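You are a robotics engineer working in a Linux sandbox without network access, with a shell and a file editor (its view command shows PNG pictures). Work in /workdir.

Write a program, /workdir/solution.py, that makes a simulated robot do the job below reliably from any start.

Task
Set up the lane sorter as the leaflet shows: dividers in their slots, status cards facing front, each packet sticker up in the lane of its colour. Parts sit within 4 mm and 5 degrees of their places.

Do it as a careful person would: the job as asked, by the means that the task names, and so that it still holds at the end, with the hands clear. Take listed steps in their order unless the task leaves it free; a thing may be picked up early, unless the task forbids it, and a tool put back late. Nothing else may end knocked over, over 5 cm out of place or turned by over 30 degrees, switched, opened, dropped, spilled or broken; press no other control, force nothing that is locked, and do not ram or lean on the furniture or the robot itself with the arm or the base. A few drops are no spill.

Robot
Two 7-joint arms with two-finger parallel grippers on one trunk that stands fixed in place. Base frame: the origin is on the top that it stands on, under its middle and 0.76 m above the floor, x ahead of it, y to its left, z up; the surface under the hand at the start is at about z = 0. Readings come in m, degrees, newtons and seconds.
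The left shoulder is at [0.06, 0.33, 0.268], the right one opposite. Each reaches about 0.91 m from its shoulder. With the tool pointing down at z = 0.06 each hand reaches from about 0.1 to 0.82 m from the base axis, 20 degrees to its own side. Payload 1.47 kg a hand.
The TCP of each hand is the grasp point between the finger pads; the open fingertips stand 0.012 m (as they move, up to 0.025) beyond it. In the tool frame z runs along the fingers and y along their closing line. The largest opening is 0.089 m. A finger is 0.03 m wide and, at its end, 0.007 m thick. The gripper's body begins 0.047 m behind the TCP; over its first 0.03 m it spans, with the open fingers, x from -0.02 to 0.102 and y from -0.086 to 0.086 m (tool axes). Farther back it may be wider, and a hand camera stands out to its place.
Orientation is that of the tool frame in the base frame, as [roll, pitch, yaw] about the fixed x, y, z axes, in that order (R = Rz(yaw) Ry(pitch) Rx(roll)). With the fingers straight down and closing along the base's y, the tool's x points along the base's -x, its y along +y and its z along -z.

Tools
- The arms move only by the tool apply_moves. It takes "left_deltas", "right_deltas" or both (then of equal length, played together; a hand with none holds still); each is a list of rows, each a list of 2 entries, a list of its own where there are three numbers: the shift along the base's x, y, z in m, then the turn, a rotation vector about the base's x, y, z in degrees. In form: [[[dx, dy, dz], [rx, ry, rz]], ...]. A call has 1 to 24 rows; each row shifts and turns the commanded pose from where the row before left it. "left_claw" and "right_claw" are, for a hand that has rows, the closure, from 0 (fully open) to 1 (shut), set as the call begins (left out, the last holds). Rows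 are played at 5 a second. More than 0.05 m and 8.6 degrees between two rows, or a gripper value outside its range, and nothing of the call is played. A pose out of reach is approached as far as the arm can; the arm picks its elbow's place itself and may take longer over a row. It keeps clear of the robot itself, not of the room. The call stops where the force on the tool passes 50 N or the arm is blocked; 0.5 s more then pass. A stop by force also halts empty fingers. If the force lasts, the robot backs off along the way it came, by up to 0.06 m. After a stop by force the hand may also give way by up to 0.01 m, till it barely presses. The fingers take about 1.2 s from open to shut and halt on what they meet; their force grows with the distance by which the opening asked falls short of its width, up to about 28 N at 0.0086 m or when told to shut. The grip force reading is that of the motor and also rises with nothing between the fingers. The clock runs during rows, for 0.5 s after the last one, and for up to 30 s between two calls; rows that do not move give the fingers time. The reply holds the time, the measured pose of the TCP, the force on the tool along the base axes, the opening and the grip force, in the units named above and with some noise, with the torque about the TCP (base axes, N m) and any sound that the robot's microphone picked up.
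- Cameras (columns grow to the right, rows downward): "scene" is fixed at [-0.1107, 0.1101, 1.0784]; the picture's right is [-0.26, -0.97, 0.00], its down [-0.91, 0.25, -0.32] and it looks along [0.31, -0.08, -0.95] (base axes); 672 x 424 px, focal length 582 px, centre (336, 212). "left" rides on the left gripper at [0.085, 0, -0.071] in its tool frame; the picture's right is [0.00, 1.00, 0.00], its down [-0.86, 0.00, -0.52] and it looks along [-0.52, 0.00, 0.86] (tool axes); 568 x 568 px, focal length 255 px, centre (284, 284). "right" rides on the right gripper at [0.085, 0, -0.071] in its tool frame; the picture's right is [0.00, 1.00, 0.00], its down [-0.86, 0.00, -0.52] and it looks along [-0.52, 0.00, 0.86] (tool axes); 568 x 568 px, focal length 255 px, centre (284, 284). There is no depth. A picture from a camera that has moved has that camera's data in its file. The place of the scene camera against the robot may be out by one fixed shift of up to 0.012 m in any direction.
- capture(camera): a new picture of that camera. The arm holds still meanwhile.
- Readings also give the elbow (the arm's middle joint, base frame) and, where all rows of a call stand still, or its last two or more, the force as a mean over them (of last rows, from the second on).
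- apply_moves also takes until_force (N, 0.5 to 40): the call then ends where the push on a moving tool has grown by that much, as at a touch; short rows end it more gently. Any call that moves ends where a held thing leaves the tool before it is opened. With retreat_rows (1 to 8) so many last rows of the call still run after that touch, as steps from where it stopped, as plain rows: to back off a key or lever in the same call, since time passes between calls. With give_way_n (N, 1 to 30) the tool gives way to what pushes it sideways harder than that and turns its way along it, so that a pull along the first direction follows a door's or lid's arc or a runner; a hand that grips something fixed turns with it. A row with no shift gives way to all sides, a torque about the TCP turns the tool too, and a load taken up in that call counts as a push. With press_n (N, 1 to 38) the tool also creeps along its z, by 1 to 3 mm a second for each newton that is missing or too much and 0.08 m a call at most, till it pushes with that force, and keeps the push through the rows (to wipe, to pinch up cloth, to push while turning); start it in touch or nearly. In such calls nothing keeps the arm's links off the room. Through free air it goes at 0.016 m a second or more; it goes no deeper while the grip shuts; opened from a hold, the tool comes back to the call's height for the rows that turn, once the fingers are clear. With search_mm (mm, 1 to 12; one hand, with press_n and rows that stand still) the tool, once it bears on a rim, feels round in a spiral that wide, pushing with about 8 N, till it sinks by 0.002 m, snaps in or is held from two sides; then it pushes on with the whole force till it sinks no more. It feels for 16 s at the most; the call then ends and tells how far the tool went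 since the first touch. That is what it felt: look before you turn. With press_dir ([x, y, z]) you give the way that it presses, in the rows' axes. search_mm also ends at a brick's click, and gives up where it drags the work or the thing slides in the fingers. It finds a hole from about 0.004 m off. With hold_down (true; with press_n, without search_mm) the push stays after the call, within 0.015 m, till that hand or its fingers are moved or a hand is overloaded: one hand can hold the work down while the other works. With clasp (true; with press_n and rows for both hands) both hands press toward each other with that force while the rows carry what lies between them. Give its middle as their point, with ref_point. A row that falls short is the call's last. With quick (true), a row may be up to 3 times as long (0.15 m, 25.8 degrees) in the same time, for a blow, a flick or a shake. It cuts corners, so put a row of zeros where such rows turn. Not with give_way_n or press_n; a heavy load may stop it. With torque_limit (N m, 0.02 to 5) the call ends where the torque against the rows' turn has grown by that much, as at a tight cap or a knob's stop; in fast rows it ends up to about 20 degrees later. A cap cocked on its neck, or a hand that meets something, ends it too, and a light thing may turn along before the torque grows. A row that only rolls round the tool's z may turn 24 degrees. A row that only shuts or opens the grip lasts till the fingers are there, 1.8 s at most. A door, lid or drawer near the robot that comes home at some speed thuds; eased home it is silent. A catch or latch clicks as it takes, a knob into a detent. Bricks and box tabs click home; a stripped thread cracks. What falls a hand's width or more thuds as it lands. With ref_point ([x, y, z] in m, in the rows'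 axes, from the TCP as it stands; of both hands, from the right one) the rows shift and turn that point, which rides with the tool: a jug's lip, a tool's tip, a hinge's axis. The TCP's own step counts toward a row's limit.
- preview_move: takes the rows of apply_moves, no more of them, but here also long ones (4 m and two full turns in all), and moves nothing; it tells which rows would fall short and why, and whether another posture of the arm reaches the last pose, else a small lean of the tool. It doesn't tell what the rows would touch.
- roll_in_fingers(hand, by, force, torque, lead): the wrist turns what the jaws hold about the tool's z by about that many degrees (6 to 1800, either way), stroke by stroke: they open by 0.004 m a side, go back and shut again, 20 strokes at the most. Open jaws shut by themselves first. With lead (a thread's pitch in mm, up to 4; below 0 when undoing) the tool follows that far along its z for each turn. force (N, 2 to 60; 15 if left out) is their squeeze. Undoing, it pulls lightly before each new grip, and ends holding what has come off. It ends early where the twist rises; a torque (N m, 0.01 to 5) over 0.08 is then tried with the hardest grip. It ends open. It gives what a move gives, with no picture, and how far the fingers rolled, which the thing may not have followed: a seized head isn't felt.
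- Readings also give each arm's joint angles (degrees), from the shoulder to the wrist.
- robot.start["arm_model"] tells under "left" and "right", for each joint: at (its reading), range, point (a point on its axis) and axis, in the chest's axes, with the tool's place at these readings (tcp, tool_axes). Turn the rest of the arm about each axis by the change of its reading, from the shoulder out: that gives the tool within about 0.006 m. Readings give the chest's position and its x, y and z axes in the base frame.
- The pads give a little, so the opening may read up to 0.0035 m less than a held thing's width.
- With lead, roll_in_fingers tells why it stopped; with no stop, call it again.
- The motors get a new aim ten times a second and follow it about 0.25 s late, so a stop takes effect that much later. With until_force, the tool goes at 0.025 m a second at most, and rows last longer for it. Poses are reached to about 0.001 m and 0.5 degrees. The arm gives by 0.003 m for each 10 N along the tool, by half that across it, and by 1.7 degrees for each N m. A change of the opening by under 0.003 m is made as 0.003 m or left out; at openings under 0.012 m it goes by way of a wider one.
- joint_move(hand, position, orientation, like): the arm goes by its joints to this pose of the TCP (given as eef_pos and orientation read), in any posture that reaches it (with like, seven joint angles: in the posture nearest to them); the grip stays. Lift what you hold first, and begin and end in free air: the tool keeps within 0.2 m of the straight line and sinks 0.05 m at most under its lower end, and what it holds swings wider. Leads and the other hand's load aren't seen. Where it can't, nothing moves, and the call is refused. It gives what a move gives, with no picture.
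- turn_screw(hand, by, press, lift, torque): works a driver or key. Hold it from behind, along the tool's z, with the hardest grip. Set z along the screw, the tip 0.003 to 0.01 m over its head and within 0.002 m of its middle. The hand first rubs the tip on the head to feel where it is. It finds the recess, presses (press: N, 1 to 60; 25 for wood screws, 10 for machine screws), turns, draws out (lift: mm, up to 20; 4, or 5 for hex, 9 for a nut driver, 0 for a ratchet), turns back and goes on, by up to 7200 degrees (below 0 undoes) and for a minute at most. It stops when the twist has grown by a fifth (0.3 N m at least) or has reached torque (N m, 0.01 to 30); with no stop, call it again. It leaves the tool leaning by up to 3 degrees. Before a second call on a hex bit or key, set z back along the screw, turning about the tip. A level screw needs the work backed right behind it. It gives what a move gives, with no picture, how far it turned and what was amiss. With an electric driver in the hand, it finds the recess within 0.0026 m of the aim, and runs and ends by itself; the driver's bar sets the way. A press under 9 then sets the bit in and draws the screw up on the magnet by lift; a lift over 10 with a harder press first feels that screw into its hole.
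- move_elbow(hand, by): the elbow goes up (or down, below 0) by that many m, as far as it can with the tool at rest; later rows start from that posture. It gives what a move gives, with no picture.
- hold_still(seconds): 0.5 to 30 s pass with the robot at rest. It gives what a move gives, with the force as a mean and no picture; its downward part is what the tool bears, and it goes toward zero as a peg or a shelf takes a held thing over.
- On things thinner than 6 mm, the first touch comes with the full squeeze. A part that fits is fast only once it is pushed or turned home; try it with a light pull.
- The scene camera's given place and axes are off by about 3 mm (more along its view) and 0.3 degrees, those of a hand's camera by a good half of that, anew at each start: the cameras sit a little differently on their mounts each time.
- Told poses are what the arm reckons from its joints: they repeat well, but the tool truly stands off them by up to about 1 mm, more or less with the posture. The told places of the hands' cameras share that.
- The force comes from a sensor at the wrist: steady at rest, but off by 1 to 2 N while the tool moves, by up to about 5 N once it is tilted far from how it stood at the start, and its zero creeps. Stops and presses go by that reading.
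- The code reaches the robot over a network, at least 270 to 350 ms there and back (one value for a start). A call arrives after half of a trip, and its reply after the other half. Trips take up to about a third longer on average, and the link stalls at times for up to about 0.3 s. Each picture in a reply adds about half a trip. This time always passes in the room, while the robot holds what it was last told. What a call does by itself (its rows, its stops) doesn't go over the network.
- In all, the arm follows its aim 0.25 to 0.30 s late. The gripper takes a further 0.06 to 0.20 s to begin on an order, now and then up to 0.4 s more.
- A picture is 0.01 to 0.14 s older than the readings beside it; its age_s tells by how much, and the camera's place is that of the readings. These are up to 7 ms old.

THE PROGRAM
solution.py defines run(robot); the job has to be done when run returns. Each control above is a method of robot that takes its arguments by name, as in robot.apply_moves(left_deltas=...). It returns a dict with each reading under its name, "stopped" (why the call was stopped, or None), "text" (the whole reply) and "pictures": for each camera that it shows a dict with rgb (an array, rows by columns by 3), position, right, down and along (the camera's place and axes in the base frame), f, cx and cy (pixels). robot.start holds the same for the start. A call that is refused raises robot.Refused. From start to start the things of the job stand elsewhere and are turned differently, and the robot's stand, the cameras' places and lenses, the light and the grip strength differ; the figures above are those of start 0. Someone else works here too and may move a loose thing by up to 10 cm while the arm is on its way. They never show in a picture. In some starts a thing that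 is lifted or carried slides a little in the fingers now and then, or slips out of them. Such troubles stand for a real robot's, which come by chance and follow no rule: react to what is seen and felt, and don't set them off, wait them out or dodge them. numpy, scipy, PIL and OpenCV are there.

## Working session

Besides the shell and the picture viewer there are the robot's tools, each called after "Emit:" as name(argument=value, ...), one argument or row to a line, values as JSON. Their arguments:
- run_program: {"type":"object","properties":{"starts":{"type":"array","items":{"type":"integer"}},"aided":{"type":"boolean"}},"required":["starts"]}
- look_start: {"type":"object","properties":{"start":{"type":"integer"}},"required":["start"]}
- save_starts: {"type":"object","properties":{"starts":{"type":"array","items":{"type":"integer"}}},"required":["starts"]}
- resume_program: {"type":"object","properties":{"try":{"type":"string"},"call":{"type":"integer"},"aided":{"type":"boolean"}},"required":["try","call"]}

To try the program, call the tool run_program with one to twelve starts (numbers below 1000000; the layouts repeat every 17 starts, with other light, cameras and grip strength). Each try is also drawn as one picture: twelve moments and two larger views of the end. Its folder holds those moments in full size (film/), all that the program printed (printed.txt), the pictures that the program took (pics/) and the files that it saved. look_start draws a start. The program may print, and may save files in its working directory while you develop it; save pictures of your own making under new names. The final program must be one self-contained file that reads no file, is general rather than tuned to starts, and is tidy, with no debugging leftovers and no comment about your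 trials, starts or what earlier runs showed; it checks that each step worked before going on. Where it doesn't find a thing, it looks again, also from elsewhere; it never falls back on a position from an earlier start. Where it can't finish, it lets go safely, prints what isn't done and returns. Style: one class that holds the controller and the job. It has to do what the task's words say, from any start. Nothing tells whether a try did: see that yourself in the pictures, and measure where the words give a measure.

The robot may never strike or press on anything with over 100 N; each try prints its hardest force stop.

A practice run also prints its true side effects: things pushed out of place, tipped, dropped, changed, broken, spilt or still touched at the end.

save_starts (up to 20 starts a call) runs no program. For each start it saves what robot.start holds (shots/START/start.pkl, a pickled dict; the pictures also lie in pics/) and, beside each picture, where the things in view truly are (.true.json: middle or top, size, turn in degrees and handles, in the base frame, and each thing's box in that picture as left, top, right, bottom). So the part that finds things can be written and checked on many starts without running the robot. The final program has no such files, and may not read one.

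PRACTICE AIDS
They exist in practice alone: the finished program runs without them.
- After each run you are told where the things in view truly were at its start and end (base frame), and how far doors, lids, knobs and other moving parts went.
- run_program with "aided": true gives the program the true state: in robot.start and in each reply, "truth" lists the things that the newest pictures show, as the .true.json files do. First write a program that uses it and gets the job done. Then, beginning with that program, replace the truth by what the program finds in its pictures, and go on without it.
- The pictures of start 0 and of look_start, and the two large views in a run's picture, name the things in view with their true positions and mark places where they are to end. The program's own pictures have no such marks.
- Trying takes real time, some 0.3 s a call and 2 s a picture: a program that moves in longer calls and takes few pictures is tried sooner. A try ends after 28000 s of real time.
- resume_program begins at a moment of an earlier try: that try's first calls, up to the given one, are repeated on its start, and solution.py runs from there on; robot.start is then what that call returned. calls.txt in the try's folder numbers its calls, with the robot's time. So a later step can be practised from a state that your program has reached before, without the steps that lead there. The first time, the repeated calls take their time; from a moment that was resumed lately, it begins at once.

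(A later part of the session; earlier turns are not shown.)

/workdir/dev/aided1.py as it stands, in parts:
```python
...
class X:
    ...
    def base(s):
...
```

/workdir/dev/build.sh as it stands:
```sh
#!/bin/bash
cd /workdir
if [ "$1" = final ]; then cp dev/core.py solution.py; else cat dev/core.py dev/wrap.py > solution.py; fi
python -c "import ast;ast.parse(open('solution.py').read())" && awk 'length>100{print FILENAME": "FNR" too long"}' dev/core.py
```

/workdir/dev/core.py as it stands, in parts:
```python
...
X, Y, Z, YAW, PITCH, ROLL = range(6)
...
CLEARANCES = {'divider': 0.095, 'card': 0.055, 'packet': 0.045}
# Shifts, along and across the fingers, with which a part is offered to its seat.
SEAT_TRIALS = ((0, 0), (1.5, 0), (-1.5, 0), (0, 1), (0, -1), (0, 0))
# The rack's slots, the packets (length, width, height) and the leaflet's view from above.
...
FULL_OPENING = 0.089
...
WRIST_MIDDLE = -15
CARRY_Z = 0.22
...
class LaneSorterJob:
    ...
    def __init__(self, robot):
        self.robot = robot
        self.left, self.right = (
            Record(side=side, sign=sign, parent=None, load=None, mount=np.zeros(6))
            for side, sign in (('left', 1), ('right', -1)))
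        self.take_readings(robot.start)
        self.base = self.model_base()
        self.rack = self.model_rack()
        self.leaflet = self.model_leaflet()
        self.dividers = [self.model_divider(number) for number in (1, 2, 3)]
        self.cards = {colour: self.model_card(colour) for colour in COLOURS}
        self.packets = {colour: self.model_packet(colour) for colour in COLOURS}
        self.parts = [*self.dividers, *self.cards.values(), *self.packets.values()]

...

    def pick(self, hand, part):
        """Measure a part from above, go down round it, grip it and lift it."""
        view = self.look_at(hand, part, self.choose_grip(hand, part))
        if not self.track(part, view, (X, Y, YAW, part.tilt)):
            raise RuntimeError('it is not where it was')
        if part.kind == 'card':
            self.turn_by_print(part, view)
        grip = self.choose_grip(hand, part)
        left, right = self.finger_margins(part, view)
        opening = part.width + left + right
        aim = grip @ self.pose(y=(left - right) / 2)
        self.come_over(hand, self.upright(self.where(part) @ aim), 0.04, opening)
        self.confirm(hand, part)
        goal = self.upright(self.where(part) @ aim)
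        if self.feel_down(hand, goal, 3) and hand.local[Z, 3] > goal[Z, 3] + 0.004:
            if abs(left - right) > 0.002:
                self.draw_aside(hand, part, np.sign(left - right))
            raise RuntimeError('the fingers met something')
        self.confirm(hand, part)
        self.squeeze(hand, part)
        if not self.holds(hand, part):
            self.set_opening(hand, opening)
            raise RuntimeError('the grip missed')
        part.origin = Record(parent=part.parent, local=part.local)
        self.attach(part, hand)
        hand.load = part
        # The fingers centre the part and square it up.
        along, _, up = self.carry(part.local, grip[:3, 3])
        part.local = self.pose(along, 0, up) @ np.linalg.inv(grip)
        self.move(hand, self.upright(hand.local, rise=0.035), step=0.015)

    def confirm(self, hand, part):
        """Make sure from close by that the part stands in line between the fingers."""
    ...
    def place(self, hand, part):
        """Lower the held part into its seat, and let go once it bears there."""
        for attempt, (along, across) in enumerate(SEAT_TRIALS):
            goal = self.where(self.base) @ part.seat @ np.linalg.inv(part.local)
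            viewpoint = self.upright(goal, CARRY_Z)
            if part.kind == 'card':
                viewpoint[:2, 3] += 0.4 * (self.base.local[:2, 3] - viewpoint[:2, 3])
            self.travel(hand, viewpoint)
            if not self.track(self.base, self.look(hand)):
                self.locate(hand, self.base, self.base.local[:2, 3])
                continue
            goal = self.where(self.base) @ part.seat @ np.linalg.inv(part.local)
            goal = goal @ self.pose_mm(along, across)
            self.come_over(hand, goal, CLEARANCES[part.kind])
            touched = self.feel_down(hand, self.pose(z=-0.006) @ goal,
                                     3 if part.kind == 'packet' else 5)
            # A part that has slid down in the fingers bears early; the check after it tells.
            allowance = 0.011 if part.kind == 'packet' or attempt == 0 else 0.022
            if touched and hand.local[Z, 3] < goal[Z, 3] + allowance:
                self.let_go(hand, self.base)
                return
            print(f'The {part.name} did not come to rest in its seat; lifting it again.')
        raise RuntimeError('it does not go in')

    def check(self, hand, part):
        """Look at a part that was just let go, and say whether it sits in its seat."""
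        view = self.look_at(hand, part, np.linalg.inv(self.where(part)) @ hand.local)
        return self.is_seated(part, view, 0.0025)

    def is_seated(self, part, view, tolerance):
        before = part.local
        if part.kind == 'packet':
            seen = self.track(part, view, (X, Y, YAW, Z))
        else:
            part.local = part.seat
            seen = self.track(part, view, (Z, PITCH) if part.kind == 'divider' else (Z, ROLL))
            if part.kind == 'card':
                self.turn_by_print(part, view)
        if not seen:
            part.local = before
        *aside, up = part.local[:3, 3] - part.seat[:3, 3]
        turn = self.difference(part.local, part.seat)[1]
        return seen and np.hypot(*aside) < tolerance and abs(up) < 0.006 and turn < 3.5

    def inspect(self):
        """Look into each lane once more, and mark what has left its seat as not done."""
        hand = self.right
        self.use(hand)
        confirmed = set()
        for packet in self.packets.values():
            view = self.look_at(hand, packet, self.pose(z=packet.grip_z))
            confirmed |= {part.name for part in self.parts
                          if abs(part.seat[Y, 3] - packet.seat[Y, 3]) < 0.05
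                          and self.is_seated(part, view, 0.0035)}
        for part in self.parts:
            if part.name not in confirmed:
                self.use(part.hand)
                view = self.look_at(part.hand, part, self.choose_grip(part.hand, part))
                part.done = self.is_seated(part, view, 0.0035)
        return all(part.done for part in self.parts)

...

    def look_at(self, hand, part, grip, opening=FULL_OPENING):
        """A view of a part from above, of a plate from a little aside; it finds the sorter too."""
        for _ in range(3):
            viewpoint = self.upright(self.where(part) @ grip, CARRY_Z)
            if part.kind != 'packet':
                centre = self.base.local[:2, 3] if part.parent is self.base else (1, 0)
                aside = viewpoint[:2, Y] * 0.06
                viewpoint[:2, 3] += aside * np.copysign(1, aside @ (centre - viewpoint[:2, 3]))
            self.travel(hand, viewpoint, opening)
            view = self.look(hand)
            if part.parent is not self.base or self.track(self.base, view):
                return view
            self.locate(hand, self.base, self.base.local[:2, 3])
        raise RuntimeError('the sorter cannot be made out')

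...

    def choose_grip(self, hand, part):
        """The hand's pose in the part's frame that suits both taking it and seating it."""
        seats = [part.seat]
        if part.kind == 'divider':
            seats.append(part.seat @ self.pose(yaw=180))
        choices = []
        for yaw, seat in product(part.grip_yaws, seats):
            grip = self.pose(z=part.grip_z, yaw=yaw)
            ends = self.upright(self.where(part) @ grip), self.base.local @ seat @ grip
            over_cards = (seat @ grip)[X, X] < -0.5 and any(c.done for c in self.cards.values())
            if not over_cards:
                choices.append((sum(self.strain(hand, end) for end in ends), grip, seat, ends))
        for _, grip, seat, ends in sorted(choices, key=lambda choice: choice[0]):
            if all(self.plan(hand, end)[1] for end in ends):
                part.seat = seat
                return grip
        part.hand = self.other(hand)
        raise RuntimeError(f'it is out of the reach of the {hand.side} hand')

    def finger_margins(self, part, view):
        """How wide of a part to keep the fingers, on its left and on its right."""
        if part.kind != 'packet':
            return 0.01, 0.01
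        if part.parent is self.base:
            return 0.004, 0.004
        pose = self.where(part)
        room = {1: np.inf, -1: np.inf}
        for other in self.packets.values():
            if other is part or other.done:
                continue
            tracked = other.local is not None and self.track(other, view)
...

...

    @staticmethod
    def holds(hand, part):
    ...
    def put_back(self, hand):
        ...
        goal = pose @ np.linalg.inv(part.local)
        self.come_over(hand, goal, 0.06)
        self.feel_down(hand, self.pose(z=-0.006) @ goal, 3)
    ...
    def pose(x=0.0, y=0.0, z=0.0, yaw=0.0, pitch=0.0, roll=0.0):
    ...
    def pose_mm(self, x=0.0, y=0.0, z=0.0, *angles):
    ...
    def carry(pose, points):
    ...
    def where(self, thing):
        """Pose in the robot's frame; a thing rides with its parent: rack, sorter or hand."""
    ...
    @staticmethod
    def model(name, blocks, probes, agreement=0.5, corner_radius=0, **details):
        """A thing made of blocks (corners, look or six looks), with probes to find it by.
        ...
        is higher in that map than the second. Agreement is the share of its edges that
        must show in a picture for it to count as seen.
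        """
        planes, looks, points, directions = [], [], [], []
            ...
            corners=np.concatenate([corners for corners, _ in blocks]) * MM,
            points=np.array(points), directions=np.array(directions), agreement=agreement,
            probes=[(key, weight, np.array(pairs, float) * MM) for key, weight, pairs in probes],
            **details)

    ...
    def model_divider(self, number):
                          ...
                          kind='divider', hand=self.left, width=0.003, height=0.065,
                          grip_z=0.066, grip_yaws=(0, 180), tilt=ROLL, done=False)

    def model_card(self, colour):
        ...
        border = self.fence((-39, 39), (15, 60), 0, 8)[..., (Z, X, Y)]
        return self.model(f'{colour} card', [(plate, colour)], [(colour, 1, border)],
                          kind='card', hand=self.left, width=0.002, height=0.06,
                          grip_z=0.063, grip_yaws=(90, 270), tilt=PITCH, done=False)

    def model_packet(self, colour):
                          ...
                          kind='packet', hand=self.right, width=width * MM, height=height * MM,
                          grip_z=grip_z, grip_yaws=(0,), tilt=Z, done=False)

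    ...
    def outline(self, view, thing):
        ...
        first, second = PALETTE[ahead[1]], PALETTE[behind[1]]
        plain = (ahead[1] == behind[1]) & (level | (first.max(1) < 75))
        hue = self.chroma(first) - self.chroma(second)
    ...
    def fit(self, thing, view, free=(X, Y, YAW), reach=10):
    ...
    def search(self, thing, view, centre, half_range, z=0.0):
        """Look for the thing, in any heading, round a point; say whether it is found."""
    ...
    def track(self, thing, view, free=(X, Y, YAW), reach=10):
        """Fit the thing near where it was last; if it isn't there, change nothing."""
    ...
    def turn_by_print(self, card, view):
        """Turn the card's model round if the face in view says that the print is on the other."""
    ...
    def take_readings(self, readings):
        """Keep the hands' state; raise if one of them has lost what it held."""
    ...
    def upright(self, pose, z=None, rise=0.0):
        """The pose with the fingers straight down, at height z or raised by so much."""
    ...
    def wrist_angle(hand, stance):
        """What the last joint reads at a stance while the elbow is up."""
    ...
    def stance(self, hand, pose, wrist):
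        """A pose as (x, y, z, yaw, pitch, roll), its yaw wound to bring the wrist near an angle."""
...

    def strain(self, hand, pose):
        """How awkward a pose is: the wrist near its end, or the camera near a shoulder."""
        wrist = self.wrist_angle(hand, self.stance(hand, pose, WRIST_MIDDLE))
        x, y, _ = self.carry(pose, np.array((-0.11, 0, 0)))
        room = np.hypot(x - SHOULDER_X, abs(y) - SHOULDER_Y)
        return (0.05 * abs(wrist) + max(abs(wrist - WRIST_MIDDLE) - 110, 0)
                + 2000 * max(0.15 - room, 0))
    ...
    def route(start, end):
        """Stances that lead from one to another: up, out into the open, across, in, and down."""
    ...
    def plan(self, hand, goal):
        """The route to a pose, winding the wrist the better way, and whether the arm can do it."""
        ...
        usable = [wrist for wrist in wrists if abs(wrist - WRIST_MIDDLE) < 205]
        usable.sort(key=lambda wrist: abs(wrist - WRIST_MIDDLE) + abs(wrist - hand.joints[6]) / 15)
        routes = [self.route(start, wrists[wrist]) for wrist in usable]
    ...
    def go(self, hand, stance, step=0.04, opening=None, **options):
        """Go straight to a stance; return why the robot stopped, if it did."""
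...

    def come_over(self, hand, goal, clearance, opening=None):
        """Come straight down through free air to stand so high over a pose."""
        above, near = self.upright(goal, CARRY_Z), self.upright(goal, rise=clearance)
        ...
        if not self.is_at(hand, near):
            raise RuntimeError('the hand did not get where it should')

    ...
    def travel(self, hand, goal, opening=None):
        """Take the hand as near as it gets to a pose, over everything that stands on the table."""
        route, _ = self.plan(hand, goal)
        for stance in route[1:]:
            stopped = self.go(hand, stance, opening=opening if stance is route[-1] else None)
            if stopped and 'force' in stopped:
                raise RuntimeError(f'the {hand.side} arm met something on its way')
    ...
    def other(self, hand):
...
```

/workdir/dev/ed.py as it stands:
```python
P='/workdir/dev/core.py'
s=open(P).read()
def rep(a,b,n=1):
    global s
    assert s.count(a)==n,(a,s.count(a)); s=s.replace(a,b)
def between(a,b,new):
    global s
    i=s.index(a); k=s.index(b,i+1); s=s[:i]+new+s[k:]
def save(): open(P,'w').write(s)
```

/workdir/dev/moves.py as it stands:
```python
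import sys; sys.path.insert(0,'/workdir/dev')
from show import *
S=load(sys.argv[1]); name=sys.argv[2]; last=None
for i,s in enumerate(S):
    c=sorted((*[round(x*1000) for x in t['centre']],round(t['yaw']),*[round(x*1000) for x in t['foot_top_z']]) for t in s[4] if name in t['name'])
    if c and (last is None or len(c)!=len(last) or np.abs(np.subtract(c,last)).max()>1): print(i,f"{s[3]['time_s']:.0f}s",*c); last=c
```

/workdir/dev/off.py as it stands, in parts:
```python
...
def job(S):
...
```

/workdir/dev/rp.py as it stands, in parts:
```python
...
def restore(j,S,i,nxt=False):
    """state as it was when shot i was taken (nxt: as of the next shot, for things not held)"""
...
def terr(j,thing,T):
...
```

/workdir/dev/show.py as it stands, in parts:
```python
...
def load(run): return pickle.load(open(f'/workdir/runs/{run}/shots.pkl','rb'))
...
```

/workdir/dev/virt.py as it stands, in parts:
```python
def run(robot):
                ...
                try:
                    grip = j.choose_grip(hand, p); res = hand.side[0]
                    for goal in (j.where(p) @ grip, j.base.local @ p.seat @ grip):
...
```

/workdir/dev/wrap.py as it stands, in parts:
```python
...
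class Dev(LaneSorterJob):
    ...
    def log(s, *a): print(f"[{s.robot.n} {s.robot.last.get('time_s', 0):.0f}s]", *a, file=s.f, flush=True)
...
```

```bash
cd /workdir && python dev/moves.py 012_start17 'yellow-st' | head -4;  python dev/moves.py 012_start17 'red-st' | head -2; python dev/moves.py 012_start17 'tray'; python - <<'E'
import sys; sys.path.insert(0,'dev')
from ed import *
rep("def model(name, blocks, probes, agreement=0.5, corner_radius=0, **details):","def model(name, blocks, probes, agreement=0.5, corner_radius=0, thin=False, **details):")
rep("""        must show in a picture for it to count as seen.
""","""        must show in a picture for it to count as seen. Of a thin thing, only the outline is used.
""")
rep("directions=np.array(directions), agreement=agreement,\n","directions=np.array(directions), agreement=agreement,\n            thin=thin,\n")
rep("(level | (first.max(1) < 75))","(level | (first.max(1) < 75) | thing.thin)")
rep("[(plate, colour)], [(colour, 1, border)],\n","[(plate, colour)], [(colour, 1, border)], thin=True,\n")
rep("grip_z=0.066, grip_yaws=(0, 180), tilt=ROLL, done=False)","grips=[self.pose_mm(0, 0, 66, yaw) for yaw in (0, 180)],\n                          tilt=ROLL, done=False)")
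rep("grip_z=0.063, grip_yaws=(90, 270), tilt=PITCH, done=False)","grips=[self.pose_mm(0, 0, 63, yaw) for yaw in (90, 270)],\n                          tilt=PITCH, done=False)")
rep("grip_z=grip_z, grip_yaws=(0,), tilt=Z, done=False)","grips=[self.pose(ahead, 0, grip_z) for ahead in (0, 0.02, 0.04)],\n                          tilt=Z, done=False)")
rep("self.look_at(hand, packet, self.pose(z=packet.grip_z))","self.look_at(hand, packet, packet.grips[0])")
rep("""        for yaw, seat in product(part.grip_yaws, seats):
            grip = self.pose(z=part.grip_z, yaw=yaw)
""","""        for grip, seat in product(part.grips, seats):
""")
rep("""                choices.append((sum(self.strain(hand, end) for end in ends), grip, seat, ends))
""","""                strain = sum(self.strain(hand, end) for end in ends) + 1500 * abs(grip[X, 3])
                choices.append((strain, grip, seat, ends))
""")
rep("left, right = self.finger_margins(part, view)","left, right = self.finger_margins(part, grip, view)")
rep("def finger_margins(self, part, view):","def finger_margins(self, part, grip, view):")
rep("        pose = self.where(part)\n        room = ","        pose = self.where(part) @ grip\n        room = ")
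rep("    def look_at(self, hand, part, grip, opening=FULL_OPENING):","    def look_at(self, hand, part, grip):")
rep("""            self.travel(hand, viewpoint, opening)
""","""            self.travel(hand, viewpoint, FULL_OPENING if part.kind == 'packet' else None)
""")
rep("""        for stance in route[1:]:
            stopped = self.go(hand, stance, opening=opening if stance is route[-1] else None)
""","""        for start, stance in zip(route, route[1:]):
            last_and_high = stance is route[-1] and start[Z] > CARRY_Z - 0.01
            stopped = self.go(hand, stance, opening=opening if last_and_high else None)
""")
rep("SEAT_TRIALS = ((0, 0), (1.5, 0), (-1.5, 0), (0, 1), (0, -1), (0, 0))","SEAT_TRIALS = ((0, 0), (1.5, 0), (-1.5, 0), (0, 1), (0, -1), (3, 0), (-3, 0))")
rep("""        return seen and np.hypot(*aside) < tolerance and abs(up) < 0.006 and turn < 3.5
""","""        down = up < (0.003 if part.kind == 'card' else 0.006)
        return seen and down and np.hypot(*aside) < tolerance and turn < 3.5
""")
save()
E
cat > /tmp/u3.py <<'E'
import sys; sys.path.insert(0,'/workdir/dev')
from rp import *
import re,collections
R=collections.defaultdict(list)
for r in sys.argv[1:]:
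    S=load(r); j=job(S); L=open(f'/workdir/runs/{r}/log.txt').read().split('\n'); mode=None
    for l in L:
        if '> pick' in l: mode='pick'
        if '> is_seated' in l: mode='seat'
        m=re.search(r'fit #(\d+) (\w+ card|divider \d) ',l)
        if m and mode:
            i=int(m[1]); v,by=restore(j,S,i); t=by[m[2]]
            if t.parent is j.base: j.fit(j.base,v)
            if mode=='pick':
                a=j.fit(t,v,(X,Y,YAW,t.tilt)); e=terr(j,t,S[i][4])
            else:
                t.parent=j.base; t.local=t.seat; a=j.fit(t,v,(Z,PITCH) if t.kind=='divider' else (Z,ROLL)); e=terr(j,t,S[i][4])
            e[3]=(e[3]+90)%180-90
            if abs(e[3])<4 and np.abs(e[:3]).max()<8:
                R[t.kind,mode].append([a,*e])
                if a<0.7 or np.abs(e[:3]).max()>2: print(r,i,t.name,mode,round(a,2),e)
            mode=None
for k,v in R.items():
    v=np.array(v); print(k,len(v),'min a',v[:,0].min().round(2),'mean',v.mean(0),'sd',v.std(0),'max',np.abs(v[:,1:]).max(0))
E
python /tmp/u3.py 012_start17 012_start19 012_start26 012_start30 010_start2 010_start8
```

```text
0 9s (404, -418, 24, -83, 4, 44)
61 538s (399, -343, 24, -82, 4, 44)
66 585s (203, 122, 196, -92, 176, 216)
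67 598s (203, 121, 34, -92, 14, 54)
0 9s (393, -333, 27, -83, 4, 50)
58 503s (193, -165, 198, -92, 174, 221)
1 14s (321, -385, 7, -83, 0, 14)
012_start17 24 divider 3 seat 1.0 [-1.   0.3 -2.2  0. ]
012_start19 24 divider 3 seat 1.0 [-0.2  0.9 -2.2  0.1]
012_start19 68 divider 2 seat 0.27 [ 5.1  1.7 -0.4 -1.9]
012_start19 72 divider 2 pick 1.0 [-7.3  2.1  7.5  0.9]
012_start26 19 divider 2 seat 1.0 [ 0.2 -0.7 -2.1 -0.3]
012_start26 24 divider 3 seat 0.69 [ 1.1 -0.9 -1.6  0.7]
012_start26 42 yellow card pick 1.0 [-1.9  2.5  5.3  0.4]
012_start30 19 divider 2 seat 1.0 [ 0.9  0.5  2.3 -0.1]
012_start30 62 green card seat 1.0 [ 0.1  0.5  2.1 -0.1]
012_start30 97 divider 2 seat 1.0 [ 0.4  0.7 -2.8 -0.3]
012_start30 98 divider 1 seat 1.0 [-0.3  0.7 -2.4 -0.3]
('divider', 'pick') 19 min a 0.94 mean [ 0.97 -0.12 -0.29 -0.08  0.29] sd [0.02 1.74 0.71 1.79 0.43] max [7.3 2.1 7.5 0.9]
('divider', 'seat') 29 min a 0.27 mean [ 0.93  0.3  -0.04 -0.86 -0.01] sd [0.15 1.07 0.72 1.21 0.47] max [5.1 1.7 2.8 1.9]
('card', 'pick') 33 min a 1.0 mean [ 1.   -0.45  0.05  0.15  0.26] sd [0.   0.69 0.9  0.91 0.41] max [1.9 2.5 5.3 1.1]
('card', 'seat') 35 min a 0.9 mean [ 0.97 -0.07  0.16  0.18 -0.02] sd [0.03 0.42 0.59 0.95 0.27] max [1.3 1.5 2.1 0.7]
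```

```bash
cd /workdir && python - <<'E'
import sys; sys.path.insert(0,'dev')
from ed import *
between("    def pick(self, hand, part):","        self.confirm(hand, part)",'''    def pick(self, hand, part):
        """Measure a part from above, go down round it, grip it and lift it."""
        self.choose_grip(hand, part)
        view = self.look_at(hand, part)
        if not self.track(part, view, (X, Y, YAW, part.tilt)):
            raise RuntimeError('it is not where it was')
        if part.kind == 'card':
            self.turn_by_print(part, view)
            self.choose_grip(hand, part)
        left, right = self.finger_margins(part, view)
        opening = part.width + left + right
        aim = part.grip @ self.pose(y=(left - right) / 2)
        self.come_over(hand, part, self.where(part) @ aim, 0.04, opening)
''')
rep("""        along, _, up = self.carry(part.local, grip[:3, 3])
        part.local = self.pose(along, 0, up) @ np.linalg.inv(grip)
""","""        along, _, up = self.carry(part.local, part.grip[:3, 3])
        part.local = self.pose(along, 0, up) @ np.linalg.inv(part.grip)
""")
rep("self.come_over(hand, goal, CLEARANCES","self.come_over(hand, part, goal, CLEARANCES")
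rep("self.come_over(hand, goal, 0.06)","self.come_over(hand, part, goal, 0.06)")
rep("""        view = self.look_at(hand, part, np.linalg.inv(self.where(part)) @ hand.local)
        return self.is_seated(part, view, 0.0025)
""","""        return self.is_seated(part, self.look_at(hand, part), 0.0025)
""")
rep("self.look_at(hand, packet, packet.grips[0])","self.look_at(hand, packet)")
rep("""                view = self.look_at(part.hand, part, self.choose_grip(part.hand, part))
                part.done = self.is_seated(part, view, 0.0035)
""","""                part.done = self.is_seated(part, self.look_at(part.hand, part), 0.0035)
""")
rep("    def look_at(self, hand, part, grip):","    def look_at(self, hand, part):")
rep("viewpoint = self.upright(self.where(part) @ grip, CARRY_Z)","viewpoint = self.upright(self.where(part) @ part.grip, CARRY_Z)")
between("    def choose_grip(self, hand, part):","        part.hand = self.other(hand)",'''    def choose_grip(self, hand, part):
        """Choose the hand's pose in the part's frame to suit both taking it and seating it."""
        seats = [part.seat]
        if part.kind == 'divider':
            seats.append(part.seat @ self.pose(yaw=180))
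        choices = []
        for grip, seat in product(part.grips, seats):
            ends = self.upright(self.where(part) @ grip), self.base.local @ seat @ grip
            over_cards = (seat @ grip)[X, X] < -0.5 and any(c.done for c in self.cards.values())
            if not over_cards and (hand.side, id(grip)) not in self.failed_grips:
                strain = sum(self.strain(hand, end) for end in ends) + 1500 * abs(grip[X, 3])
                choices.append((strain, grip, seat, ends))
        for _, grip, seat, ends in sorted(choices, key=lambda choice: choice[0]):
            if all(self.plan(hand, end)[1] for end in ends):
                part.grip, part.seat = grip, seat
                return
''')
rep("        self.take_readings(robot.start)\n","        self.take_readings(robot.start)\n        self.failed_grips = set()\n")
rep("def finger_margins(self, part, grip, view):","def finger_margins(self, part, view):")
rep("        pose = self.where(part) @ grip\n","        pose = self.where(part) @ part.grip\n")
between("    def strain(self, hand, pose):","    @staticmethod",'''    def strain(self, hand, pose):
        """How awkward a pose is for the wrist."""
        wrist = self.wrist_angle(hand, self.stance(hand, pose, WRIST_MIDDLE))
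        return 0.05 * abs(wrist) + max(abs(wrist - WRIST_MIDDLE) - 110, 0)

''')
rep("""    def come_over(self, hand, goal, clearance, opening=None):
        \"\"\"Come straight down through free air to stand so high over a pose.\"\"\"""","""    def come_over(self, hand, part, goal, clearance, opening=None):
        \"\"\"Come straight down through free air to stand so high over a pose at a part's grip.\"\"\"""")
rep("""            raise RuntimeError('the hand did not get where it should')""","""            self.failed_grips.add((hand.side, id(part.grip)))
            raise RuntimeError('the hand did not get where it should')""")
rep("abs(wrist - hand.joints[6]) / 15)","abs(wrist - hand.joints[6]) / 10)")
save()
E
sed -i 's/grip = j.choose_grip(hand, p); res/j.choose_grip(hand, p); grip = p.grip; res/' dev/virt.py; dev/build.sh
```

```text
(no output)
```

Emit:
run_program(
  starts=[34,47,43,20,23],
  aided=true,
)

```text
start 34: the program ran to its end; ended at 640 s after 500 calls; force stops 0; side effects: none; picture: runs/013_start34/film.png
truly, at the start (base frame, m): lane sorter base middle [0.199, -0.021, 0.053], turned -92.0 degrees; short lane divider middle [0.301, 0.411, 0.042], turned -90.0 degrees; short lane divider middle [0.3, 0.366, 0.042], turned -90.0 degrees; short lane divider middle [0.3, 0.321, 0.042], turned -90.0 degrees; yellow status card middle [0.275, 0.248, 0.039], turned -90.0 degrees; blue status card middle [0.375, 0.247, 0.039], turned -90.0 degrees; green status card middle [0.225, 0.248, 0.039], turned -90.0 degrees; red status card middle [0.325, 0.248, 0.039], turned -90.0 degrees; yellow-stickered packet middle [0.404, -0.418, 0.024], turned -83.0 degrees; blue-stickered packet middle [0.238, -0.353, 0.02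], turned -83.0 degrees; green-stickered packet middle [0.249, -0.438, 0.022], turned -83.0 degrees; red-stickered packet middle [0.393, -0.333, 0.027], turned -83.0 degrees; lane sorter leaflet middle [0.504, -0.038, 0.133], turned -92.0 degrees; divider rack middle [0.3, 0.316, 0.014], turned -90.0 degrees; status card middle [0.602, 0.379, 0.033], turned -91.0 degrees; left end divider middle [0.445, 0.494, 0.045], turned -91.0 degrees
truly, at the end (base frame, m): lane sorter base middle [0.199, -0.021, 0.053], turned -92.0 degrees; short lane divider middle [0.2, 0.074, 0.047], turned -92.0 degrees; short lane divider middle [0.198, -0.021, 0.047], turned -92.0 degrees; short lane divider middle [0.196, -0.116, 0.047], turned -92.0 degrees; yellow status card middle [0.288, 0.118, 0.105], turned -91.0 degrees; blue status card middle [0.285, 0.023, 0.105], turned -91.0 degrees; green status card middle [0.282, -0.072, 0.105], turned -92.0 degrees; red status card middle [0.279, -0.167, 0.105], turned -91.0 degrees; yellow-stickered packet middle [0.203, 0.121, 0.034], turned -92.0 degrees; blue-stickered packet middle [0.2, 0.026, 0.03], turned -92.0 degrees; green-stickered packet middle [0.196, -0.068, 0.032], turned -92.0 degrees; red-stickered packet middle [0.193, -0.164, 0.037], turned -92.0 degrees; status card middle [0.388, -0.585, 0.033], turned -90.0 degrees; status card middle [0.188, -0.585, 0.033], turned -90.0 degrees; left end divider middle [0.445, 0.494, 0.045], turned -91.0 degrees; in-progress sign stand middle [0.249, -0.585, 0.026], turned -90.0 degrees
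Lanes from left to right: yellow, blue, green, red
The yellow card did not come to rest in its seat; lifting it again.
The yellow packet: it is not between the fingers.
The yellow packet: it slipped out of the fingers.
The lane sorter is set up.

start 47: the program ran to its end; ended at 721 s after 527 calls; force stops 0; side effects: none; picture: runs/013_start47/film.png
truly, at the start (base frame, m): lane sorter base middle [0.199, 0.01, 0.053], turned 99.0 degrees; short lane divider middle [0.34, 0.455, 0.042], turned -90.0 degrees; short lane divider middle [0.34, 0.41, 0.042], turned -90.0 degrees; short lane divider middle [0.34, 0.365, 0.042], turned -90.0 degrees; yellow status card middle [0.315, 0.292, 0.039], turned -90.0 degrees; blue status card middle [0.415, 0.292, 0.039], turned -90.0 degrees; green status card middle [0.265, 0.292, 0.039], turned -90.0 degrees; red status card middle [0.365, 0.292, 0.039], turned -90.0 degrees; yellow-stickered packet middle [0.442, -0.385, 0.024], turned -91.0 degrees; blue-stickered packet middle [0.287, -0.298, 0.02], turned -91.0 degrees; green-stickered packet middle [0.286, -0.384, 0.022], turned -91.0 degrees; red-stickered packet middle [0.443, -0.299, 0.027], turned -91.0 degrees; lane sorter leaflet middle [0.513, 0.001, 0.133], turned -101.0 degrees; left end divider middle [0.495, 0.544, 0.045], turned -91.0 degrees; divider rack middle [0.34, 0.36, 0.014], turned -90.0 degrees; status card middle [0.652, 0.428, 0.033], turned -91.0 degrees
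truly, at the end (base frame, m): lane sorter base middle [0.199, 0.01, 0.053], turned 99.0 degrees; short lane divider middle [0.214, -0.083, 0.047], turned -81.0 degrees; short lane divider middle [0.199, 0.01, 0.047], turned -81.0 degrees; short lane divider middle [0.186, 0.104, 0.047], turned -81.0 degrees; yellow status card middle [0.138, -0.144, 0.105], turned 99.0 degrees; blue status card middle [0.123, -0.05, 0.105], turned 99.0 degrees; green status card middle [0.108, 0.043, 0.105], turned 99.0 degrees; red status card middle [0.094, 0.139, 0.105], turned 99.0 degrees; yellow-stickered packet middle [0.222, -0.13, 0.034], turned 99.0 degrees; blue-stickered packet middle [0.208, -0.037, 0.03], turned 99.0 degrees; green-stickered packet middle [0.193, 0.058, 0.032], turned 99.0 degrees; red-stickered packet middle [0.179, 0.152, 0.037], turned 99.0 degrees; status card middle [0.238, -0.535, 0.033], turned -90.0 degrees; in-progress sign stand middle [0.299, -0.535, 0.026], turned -90.0 degrees; status card middle [0.438, -0.535, 0.033], turned -90.0 degrees; tall carton middle [0.367, 0.795, 0.143], turned -97.0 degrees
Lanes from left to right: yellow, blue, green, red
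The yellow card: the hand did not get where it should.
The yellow card: it is out of the reach of the left hand.
The green card did not come to rest in its seat; lifting it again.
The red card did not come to rest in its seat; lifting it again.
The lane sorter is set up.

start 43: the program ran to its end; ended at 133 s after 81 calls; force stops 0; side effects: none; picture: runs/013_start43/film.png
truly, at the start (base frame, m): lane sorter base middle [0.271, 0.013, 0.053], turned 124.0 degrees; short lane divider middle [0.34, 0.455, 0.042], turned -90.0 degrees; short lane divider middle [0.34, 0.41, 0.042], turned -90.0 degrees; short lane divider middle [0.34, 0.365, 0.042], turned -90.0 degrees; yellow status card middle [0.315, 0.292, 0.039], turned -90.0 degrees; blue status card middle [0.415, 0.292, 0.039], turned -90.0 degrees; green status card middle [0.265, 0.292, 0.039], turned -90.0 degrees; red status card middle [0.365, 0.292, 0.039], turned -90.0 degrees; yellow-stickered packet middle [0.463, -0.357, 0.024], turned -90.0 degrees; blue-stickered packet middle [0.307, -0.271, 0.02], turned -90.0 degrees; green-stickered packet middle [0.307, -0.357, 0.022], turned -90.0 degrees; red-stickered packet middle [0.463, -0.271, 0.027], turned -90.0 degrees; lane sorter leaflet middle [0.581, 0.035, 0.133], turned -87.0 degrees; divider rack middle [0.34, 0.36, 0.014], turned -90.0 degrees; left end divider middle [0.495, 0.544, 0.045], turned -91.0 degrees; status card middle [0.652, 0.429, 0.033], turned -91.0 degrees
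truly, at the end (base frame, m): lane sorter base middle [0.271, 0.013, 0.053], turned 124.0 degrees; short lane divider middle [0.34, 0.455, 0.042], turned -90.0 degrees; short lane divider middle [0.34, 0.41, 0.042], turned -90.0 degrees; short lane divider middle [0.34, 0.365, 0.042], turned -90.0 degrees; yellow status card middle [0.315, 0.292, 0.039], turned -90.0 degrees; blue status card middle [0.415, 0.292, 0.039], turned -90.0 degrees; green status card middle [0.265, 0.292, 0.039], turned -90.0 degrees; red status card middle [0.365, 0.292, 0.039], turned -90.0 degrees; yellow-stickered packet middle [0.463, -0.357, 0.024], turned -90.0 degrees; blue-stickered packet middle [0.307, -0.271, 0.02], turned -90.0 degrees; green-stickered packet middle [0.307, -0.357, 0.022], turned -90.0 degrees; red-stickered packet middle [0.463, -0.271, 0.027], turned -90.0 degrees; status card middle [0.238, -0.535, 0.033], turned -90.0 degrees; in-progress sign stand middle [0.299, -0.535, 0.026], turned -90.0 degrees; status card middle [0.438, -0.535, 0.033], turned -90.0 degrees; tall carton middle [0.367, 0.795, 0.143], turned -97.0 degrees
Lanes from left to right: yellow, blue, green, red
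Stopped: the views of the left camera do not agree.
Not done: divider 1, divider 2, divider 3, yellow card, blue card, green card, red card, red packet, yellow packet, green packet, blue packet

start 20: the program ran to its end; ended at 656 s after 465 calls; force stops 0; side effects: none; picture: runs/013_start20/film.png
truly, at the start (base frame, m): lane sorter base middle [0.314, 0.071, 0.053], turned -85.0 degrees; short lane divider middle [0.34, 0.505, 0.042], turned -90.0 degrees; short lane divider middle [0.34, 0.46, 0.042], turned -90.0 degrees; short lane divider middle [0.34, 0.415, 0.042], turned -90.0 degrees; yellow status card middle [0.315, 0.342, 0.039], turned -90.0 degrees; blue status card middle [0.415, 0.342, 0.039], turned -90.0 degrees; green status card middle [0.265, 0.342, 0.039], turned -90.0 degrees; red status card middle [0.365, 0.342, 0.039], turned -90.0 degrees; yellow-stickered packet middle [0.462, -0.339, 0.024], turned -97.0 degrees; blue-stickered packet middle [0.318, -0.235, 0.02], turned -97.0 degrees; green-stickered packet middle [0.308, -0.321, 0.022], turned -97.0 degrees; red-stickered packet middle [0.473, -0.254, 0.027], turned -97.0 degrees; lane sorter leaflet middle [0.549, 0.065, 0.133], turned -88.0 degrees; divider rack middle [0.34, 0.41, 0.014], turned -90.0 degrees; left end divider middle [0.495, 0.594, 0.045], turned -91.0 degrees; status card middle [0.652, 0.478, 0.033], turned -91.0 degrees
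truly, at the end (base frame, m): lane sorter base middle [0.314, 0.071, 0.053], turned -85.0 degrees; short lane divider middle [0.305, 0.165, 0.047], turned -85.0 degrees; short lane divider middle [0.313, 0.071, 0.047], turned -85.0 degrees; short lane divider middle [0.321, -0.024, 0.047], turned -85.0 degrees; yellow status card middle [0.386, 0.22, 0.105], turned -85.0 degrees; blue status card middle [0.394, 0.124, 0.105], turned -85.0 degrees; green status card middle [0.402, 0.03, 0.105], turned -85.0 degrees; red status card middle [0.41, -0.065, 0.105], turned -85.0 degrees; yellow-stickered packet middle [0.3, 0.213, 0.034], turned -85.0 degrees; blue-stickered packet middle [0.308, 0.118, 0.03], turned -85.0 degrees; green-stickered packet middle [0.317, 0.023, 0.032], turned -85.0 degrees; red-stickered packet middle [0.325, -0.071, 0.037], turned -85.0 degrees; status card middle [0.238, -0.485, 0.033], turned -90.0 degrees; in-progress sign stand middle [0.299, -0.485, 0.026], turned -90.0 degrees; status card middle [0.438, -0.485, 0.033], turned -90.0 degrees; divider rack middle [0.341, 0.41, 0.014], turned -90.0 degrees
Lanes from left to right: yellow, blue, green, red
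The yellow card did not come to rest in its seat; lifting it again.
The lane sorter is set up.

start 23: the program ran to its end; ended at 636 s after 459 calls; force stops 0; side effects: none; picture: runs/013_start23/film.png
truly, at the start (base frame, m): lane sorter base middle [0.209, -0.049, 0.053], turned -85.0 degrees; short lane divider middle [0.29, 0.405, 0.042], turned -90.0 degrees; short lane divider middle [0.29, 0.36, 0.042], turned -90.0 degrees; short lane divider middle [0.29, 0.315, 0.042], turned -90.0 degrees; yellow status card middle [0.265, 0.242, 0.039], turned -90.0 degrees; blue status card middle [0.365, 0.242, 0.039], turned -90.0 degrees; green status card middle [0.215, 0.242, 0.039], turned -90.0 degrees; red status card middle [0.315, 0.242, 0.039], turned -90.0 degrees; yellow-stickered packet middle [0.408, -0.428, 0.024], turned -88.0 degrees; blue-stickered packet middle [0.249, -0.349, 0.02], turned -88.0 degrees; green-stickered packet middle [0.252, -0.435, 0.022], turned -88.0 degrees; red-stickered packet middle [0.405, -0.342, 0.027], turned -88.0 degrees; lane sorter leaflet middle [0.522, -0.031, 0.133], turned -89.0 degrees; divider rack middle [0.29, 0.31, 0.014], turned -90.0 degrees; status card middle [0.602, 0.378, 0.033], turned -91.0 degrees; packet tray middle [0.328, -0.388, 0.007], turned -88.0 degrees
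truly, at the end (base frame, m): lane sorter base middle [0.209, -0.049, 0.053], turned -85.0 degrees; short lane divider middle [0.2, 0.045, 0.047], turned -85.0 degrees; short lane divider middle [0.208, -0.05, 0.047], turned -85.0 degrees; short lane divider middle [0.216, -0.144, 0.047], turned -85.0 degrees; yellow status card middle [0.281, 0.099, 0.105], turned -85.0 degrees; blue status card middle [0.289, 0.004, 0.105], turned -85.0 degrees; green status card middle [0.297, -0.09, 0.105], turned -85.0 degrees; red status card middle [0.304, -0.184, 0.105], turned -85.0 degrees; yellow-stickered packet middle [0.197, 0.093, 0.034], turned -86.0 degrees; blue-stickered packet middle [0.204, -0.002, 0.03], turned -85.0 degrees; green-stickered packet middle [0.212, -0.097, 0.032], turned -85.0 degrees; red-stickered packet middle [0.222, -0.191, 0.037], turned -85.0 degrees; tall carton middle [0.317, 0.745, 0.143], turned -97.0 degrees; status card middle [0.388, -0.585, 0.033], turned -90.0 degrees; status card middle [0.188, -0.585, 0.033], turned -90.0 degrees; left end divider middle [0.445, 0.494, 0.045], turned -91.0 degrees
Lanes from left to right: yellow, blue, green, red
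The red card did not come to rest in its seat; lifting it again.
The lane sorter is set up.
```

```bash
cd /workdir; python dev/sum.py 013
```

```text
== 013_start20
  low: s:base 0.98#4,0.99#8; base 0.76#53,0.97#11; s:leaflet 0.65#12; s:rack 0.84#16; rack 0.56#17; divider 0.91#17,0.92#17; card 0.83#35,0.87#51; s:packet 0.15#60,0.16#55; packet 0.66#57,0.67#68;
  min elbow 0.46 postures 0 heard []
  final d1:0.4/0 d2:0.1/0 d3:0.6/0 yc:0.8/0 bc:1.7/0 gc:1.0/0 rc:1.3/0 rp:0.7/0 yp:0.9/0 gp:0.6/0 bp:0.9/0
== 013_start23
  low: s:base 1.00#0; base 0.78#45,0.96#68; s:leaflet 0.96#4; s:rack 0.94#8; rack 0.49#9; divider 0.77#70,0.83#69; card 0.79#42,0.81#27; s:packet 0.13#52,0.14#47; packet 0.59#49,0.87#48;
  min elbow 0.38 postures 0 heard []
  final d1:0.4/0 d2:0.9/0 d3:0.6/0 yc:1.4/0 bc:1.7/0 gc:1.0/0 rc:1.1/0 rp:1.7/0 yp:1.5/1 gp:0.6/0 bp:0.2/0
== 013_start34
  low: s:base 1.00#0; base 0.62#6,0.80#45; s:leaflet 0.88#4; s:rack 0.84#8; rack 0.52#9; divider 0.62#78,0.71#77; card 0.86#27,0.86#37; s:packet 0.12#55,0.15#47; packet 0.04#53,0.59#49;
  min elbow 0.37 postures 0 heard []
  final d1:1.3/0 d2:0.0/0 d3:1.3/0 yc:0.5/1 bc:0.6/1 gc:0.9/0 rc:1.2/1 rp:0.8/0 yp:0.7/0 gp:0.6/0 bp:0.6/0
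== 013_start43
  low: s:base 0.62#12,0.62#8; base 0.44#10,0.45#14; s:leaflet 0.77#4;
  min elbow 0.52 postures 1 heard []
  final d1:298.4/146 d2:358.0/146 d3:430.4/146 yc:450.3/146 bc:415.7/146 gc:307.6/146 rc:326.7/146 rp:485.4/146 yp:276.1/146 gp:414.7/146 bp:245.6/146
== 013_start47
  low: s:base 0.76#0; base 0.76#35,0.81#2; s:leaflet 0.85#4; s:rack 0.83#8,0.85#29; rack 0.55#9,0.72#30; divider 0.74#19,0.77#76; card 0.67#37,0.75#38; s:packet 0.17#54,0.29#59; packet 0.60#56,0.83#67;
  min elbow 0.24 postures 4 heard []
  final d1:0.9/0 d2:1.0/0 d3:1.1/0 yc:0.3/0 bc:0.5/0 gc:1.0/0 rc:1.4/0 rp:1.8/0 yp:0.9/0 gp:1.0/0 bp:0.6/0
```

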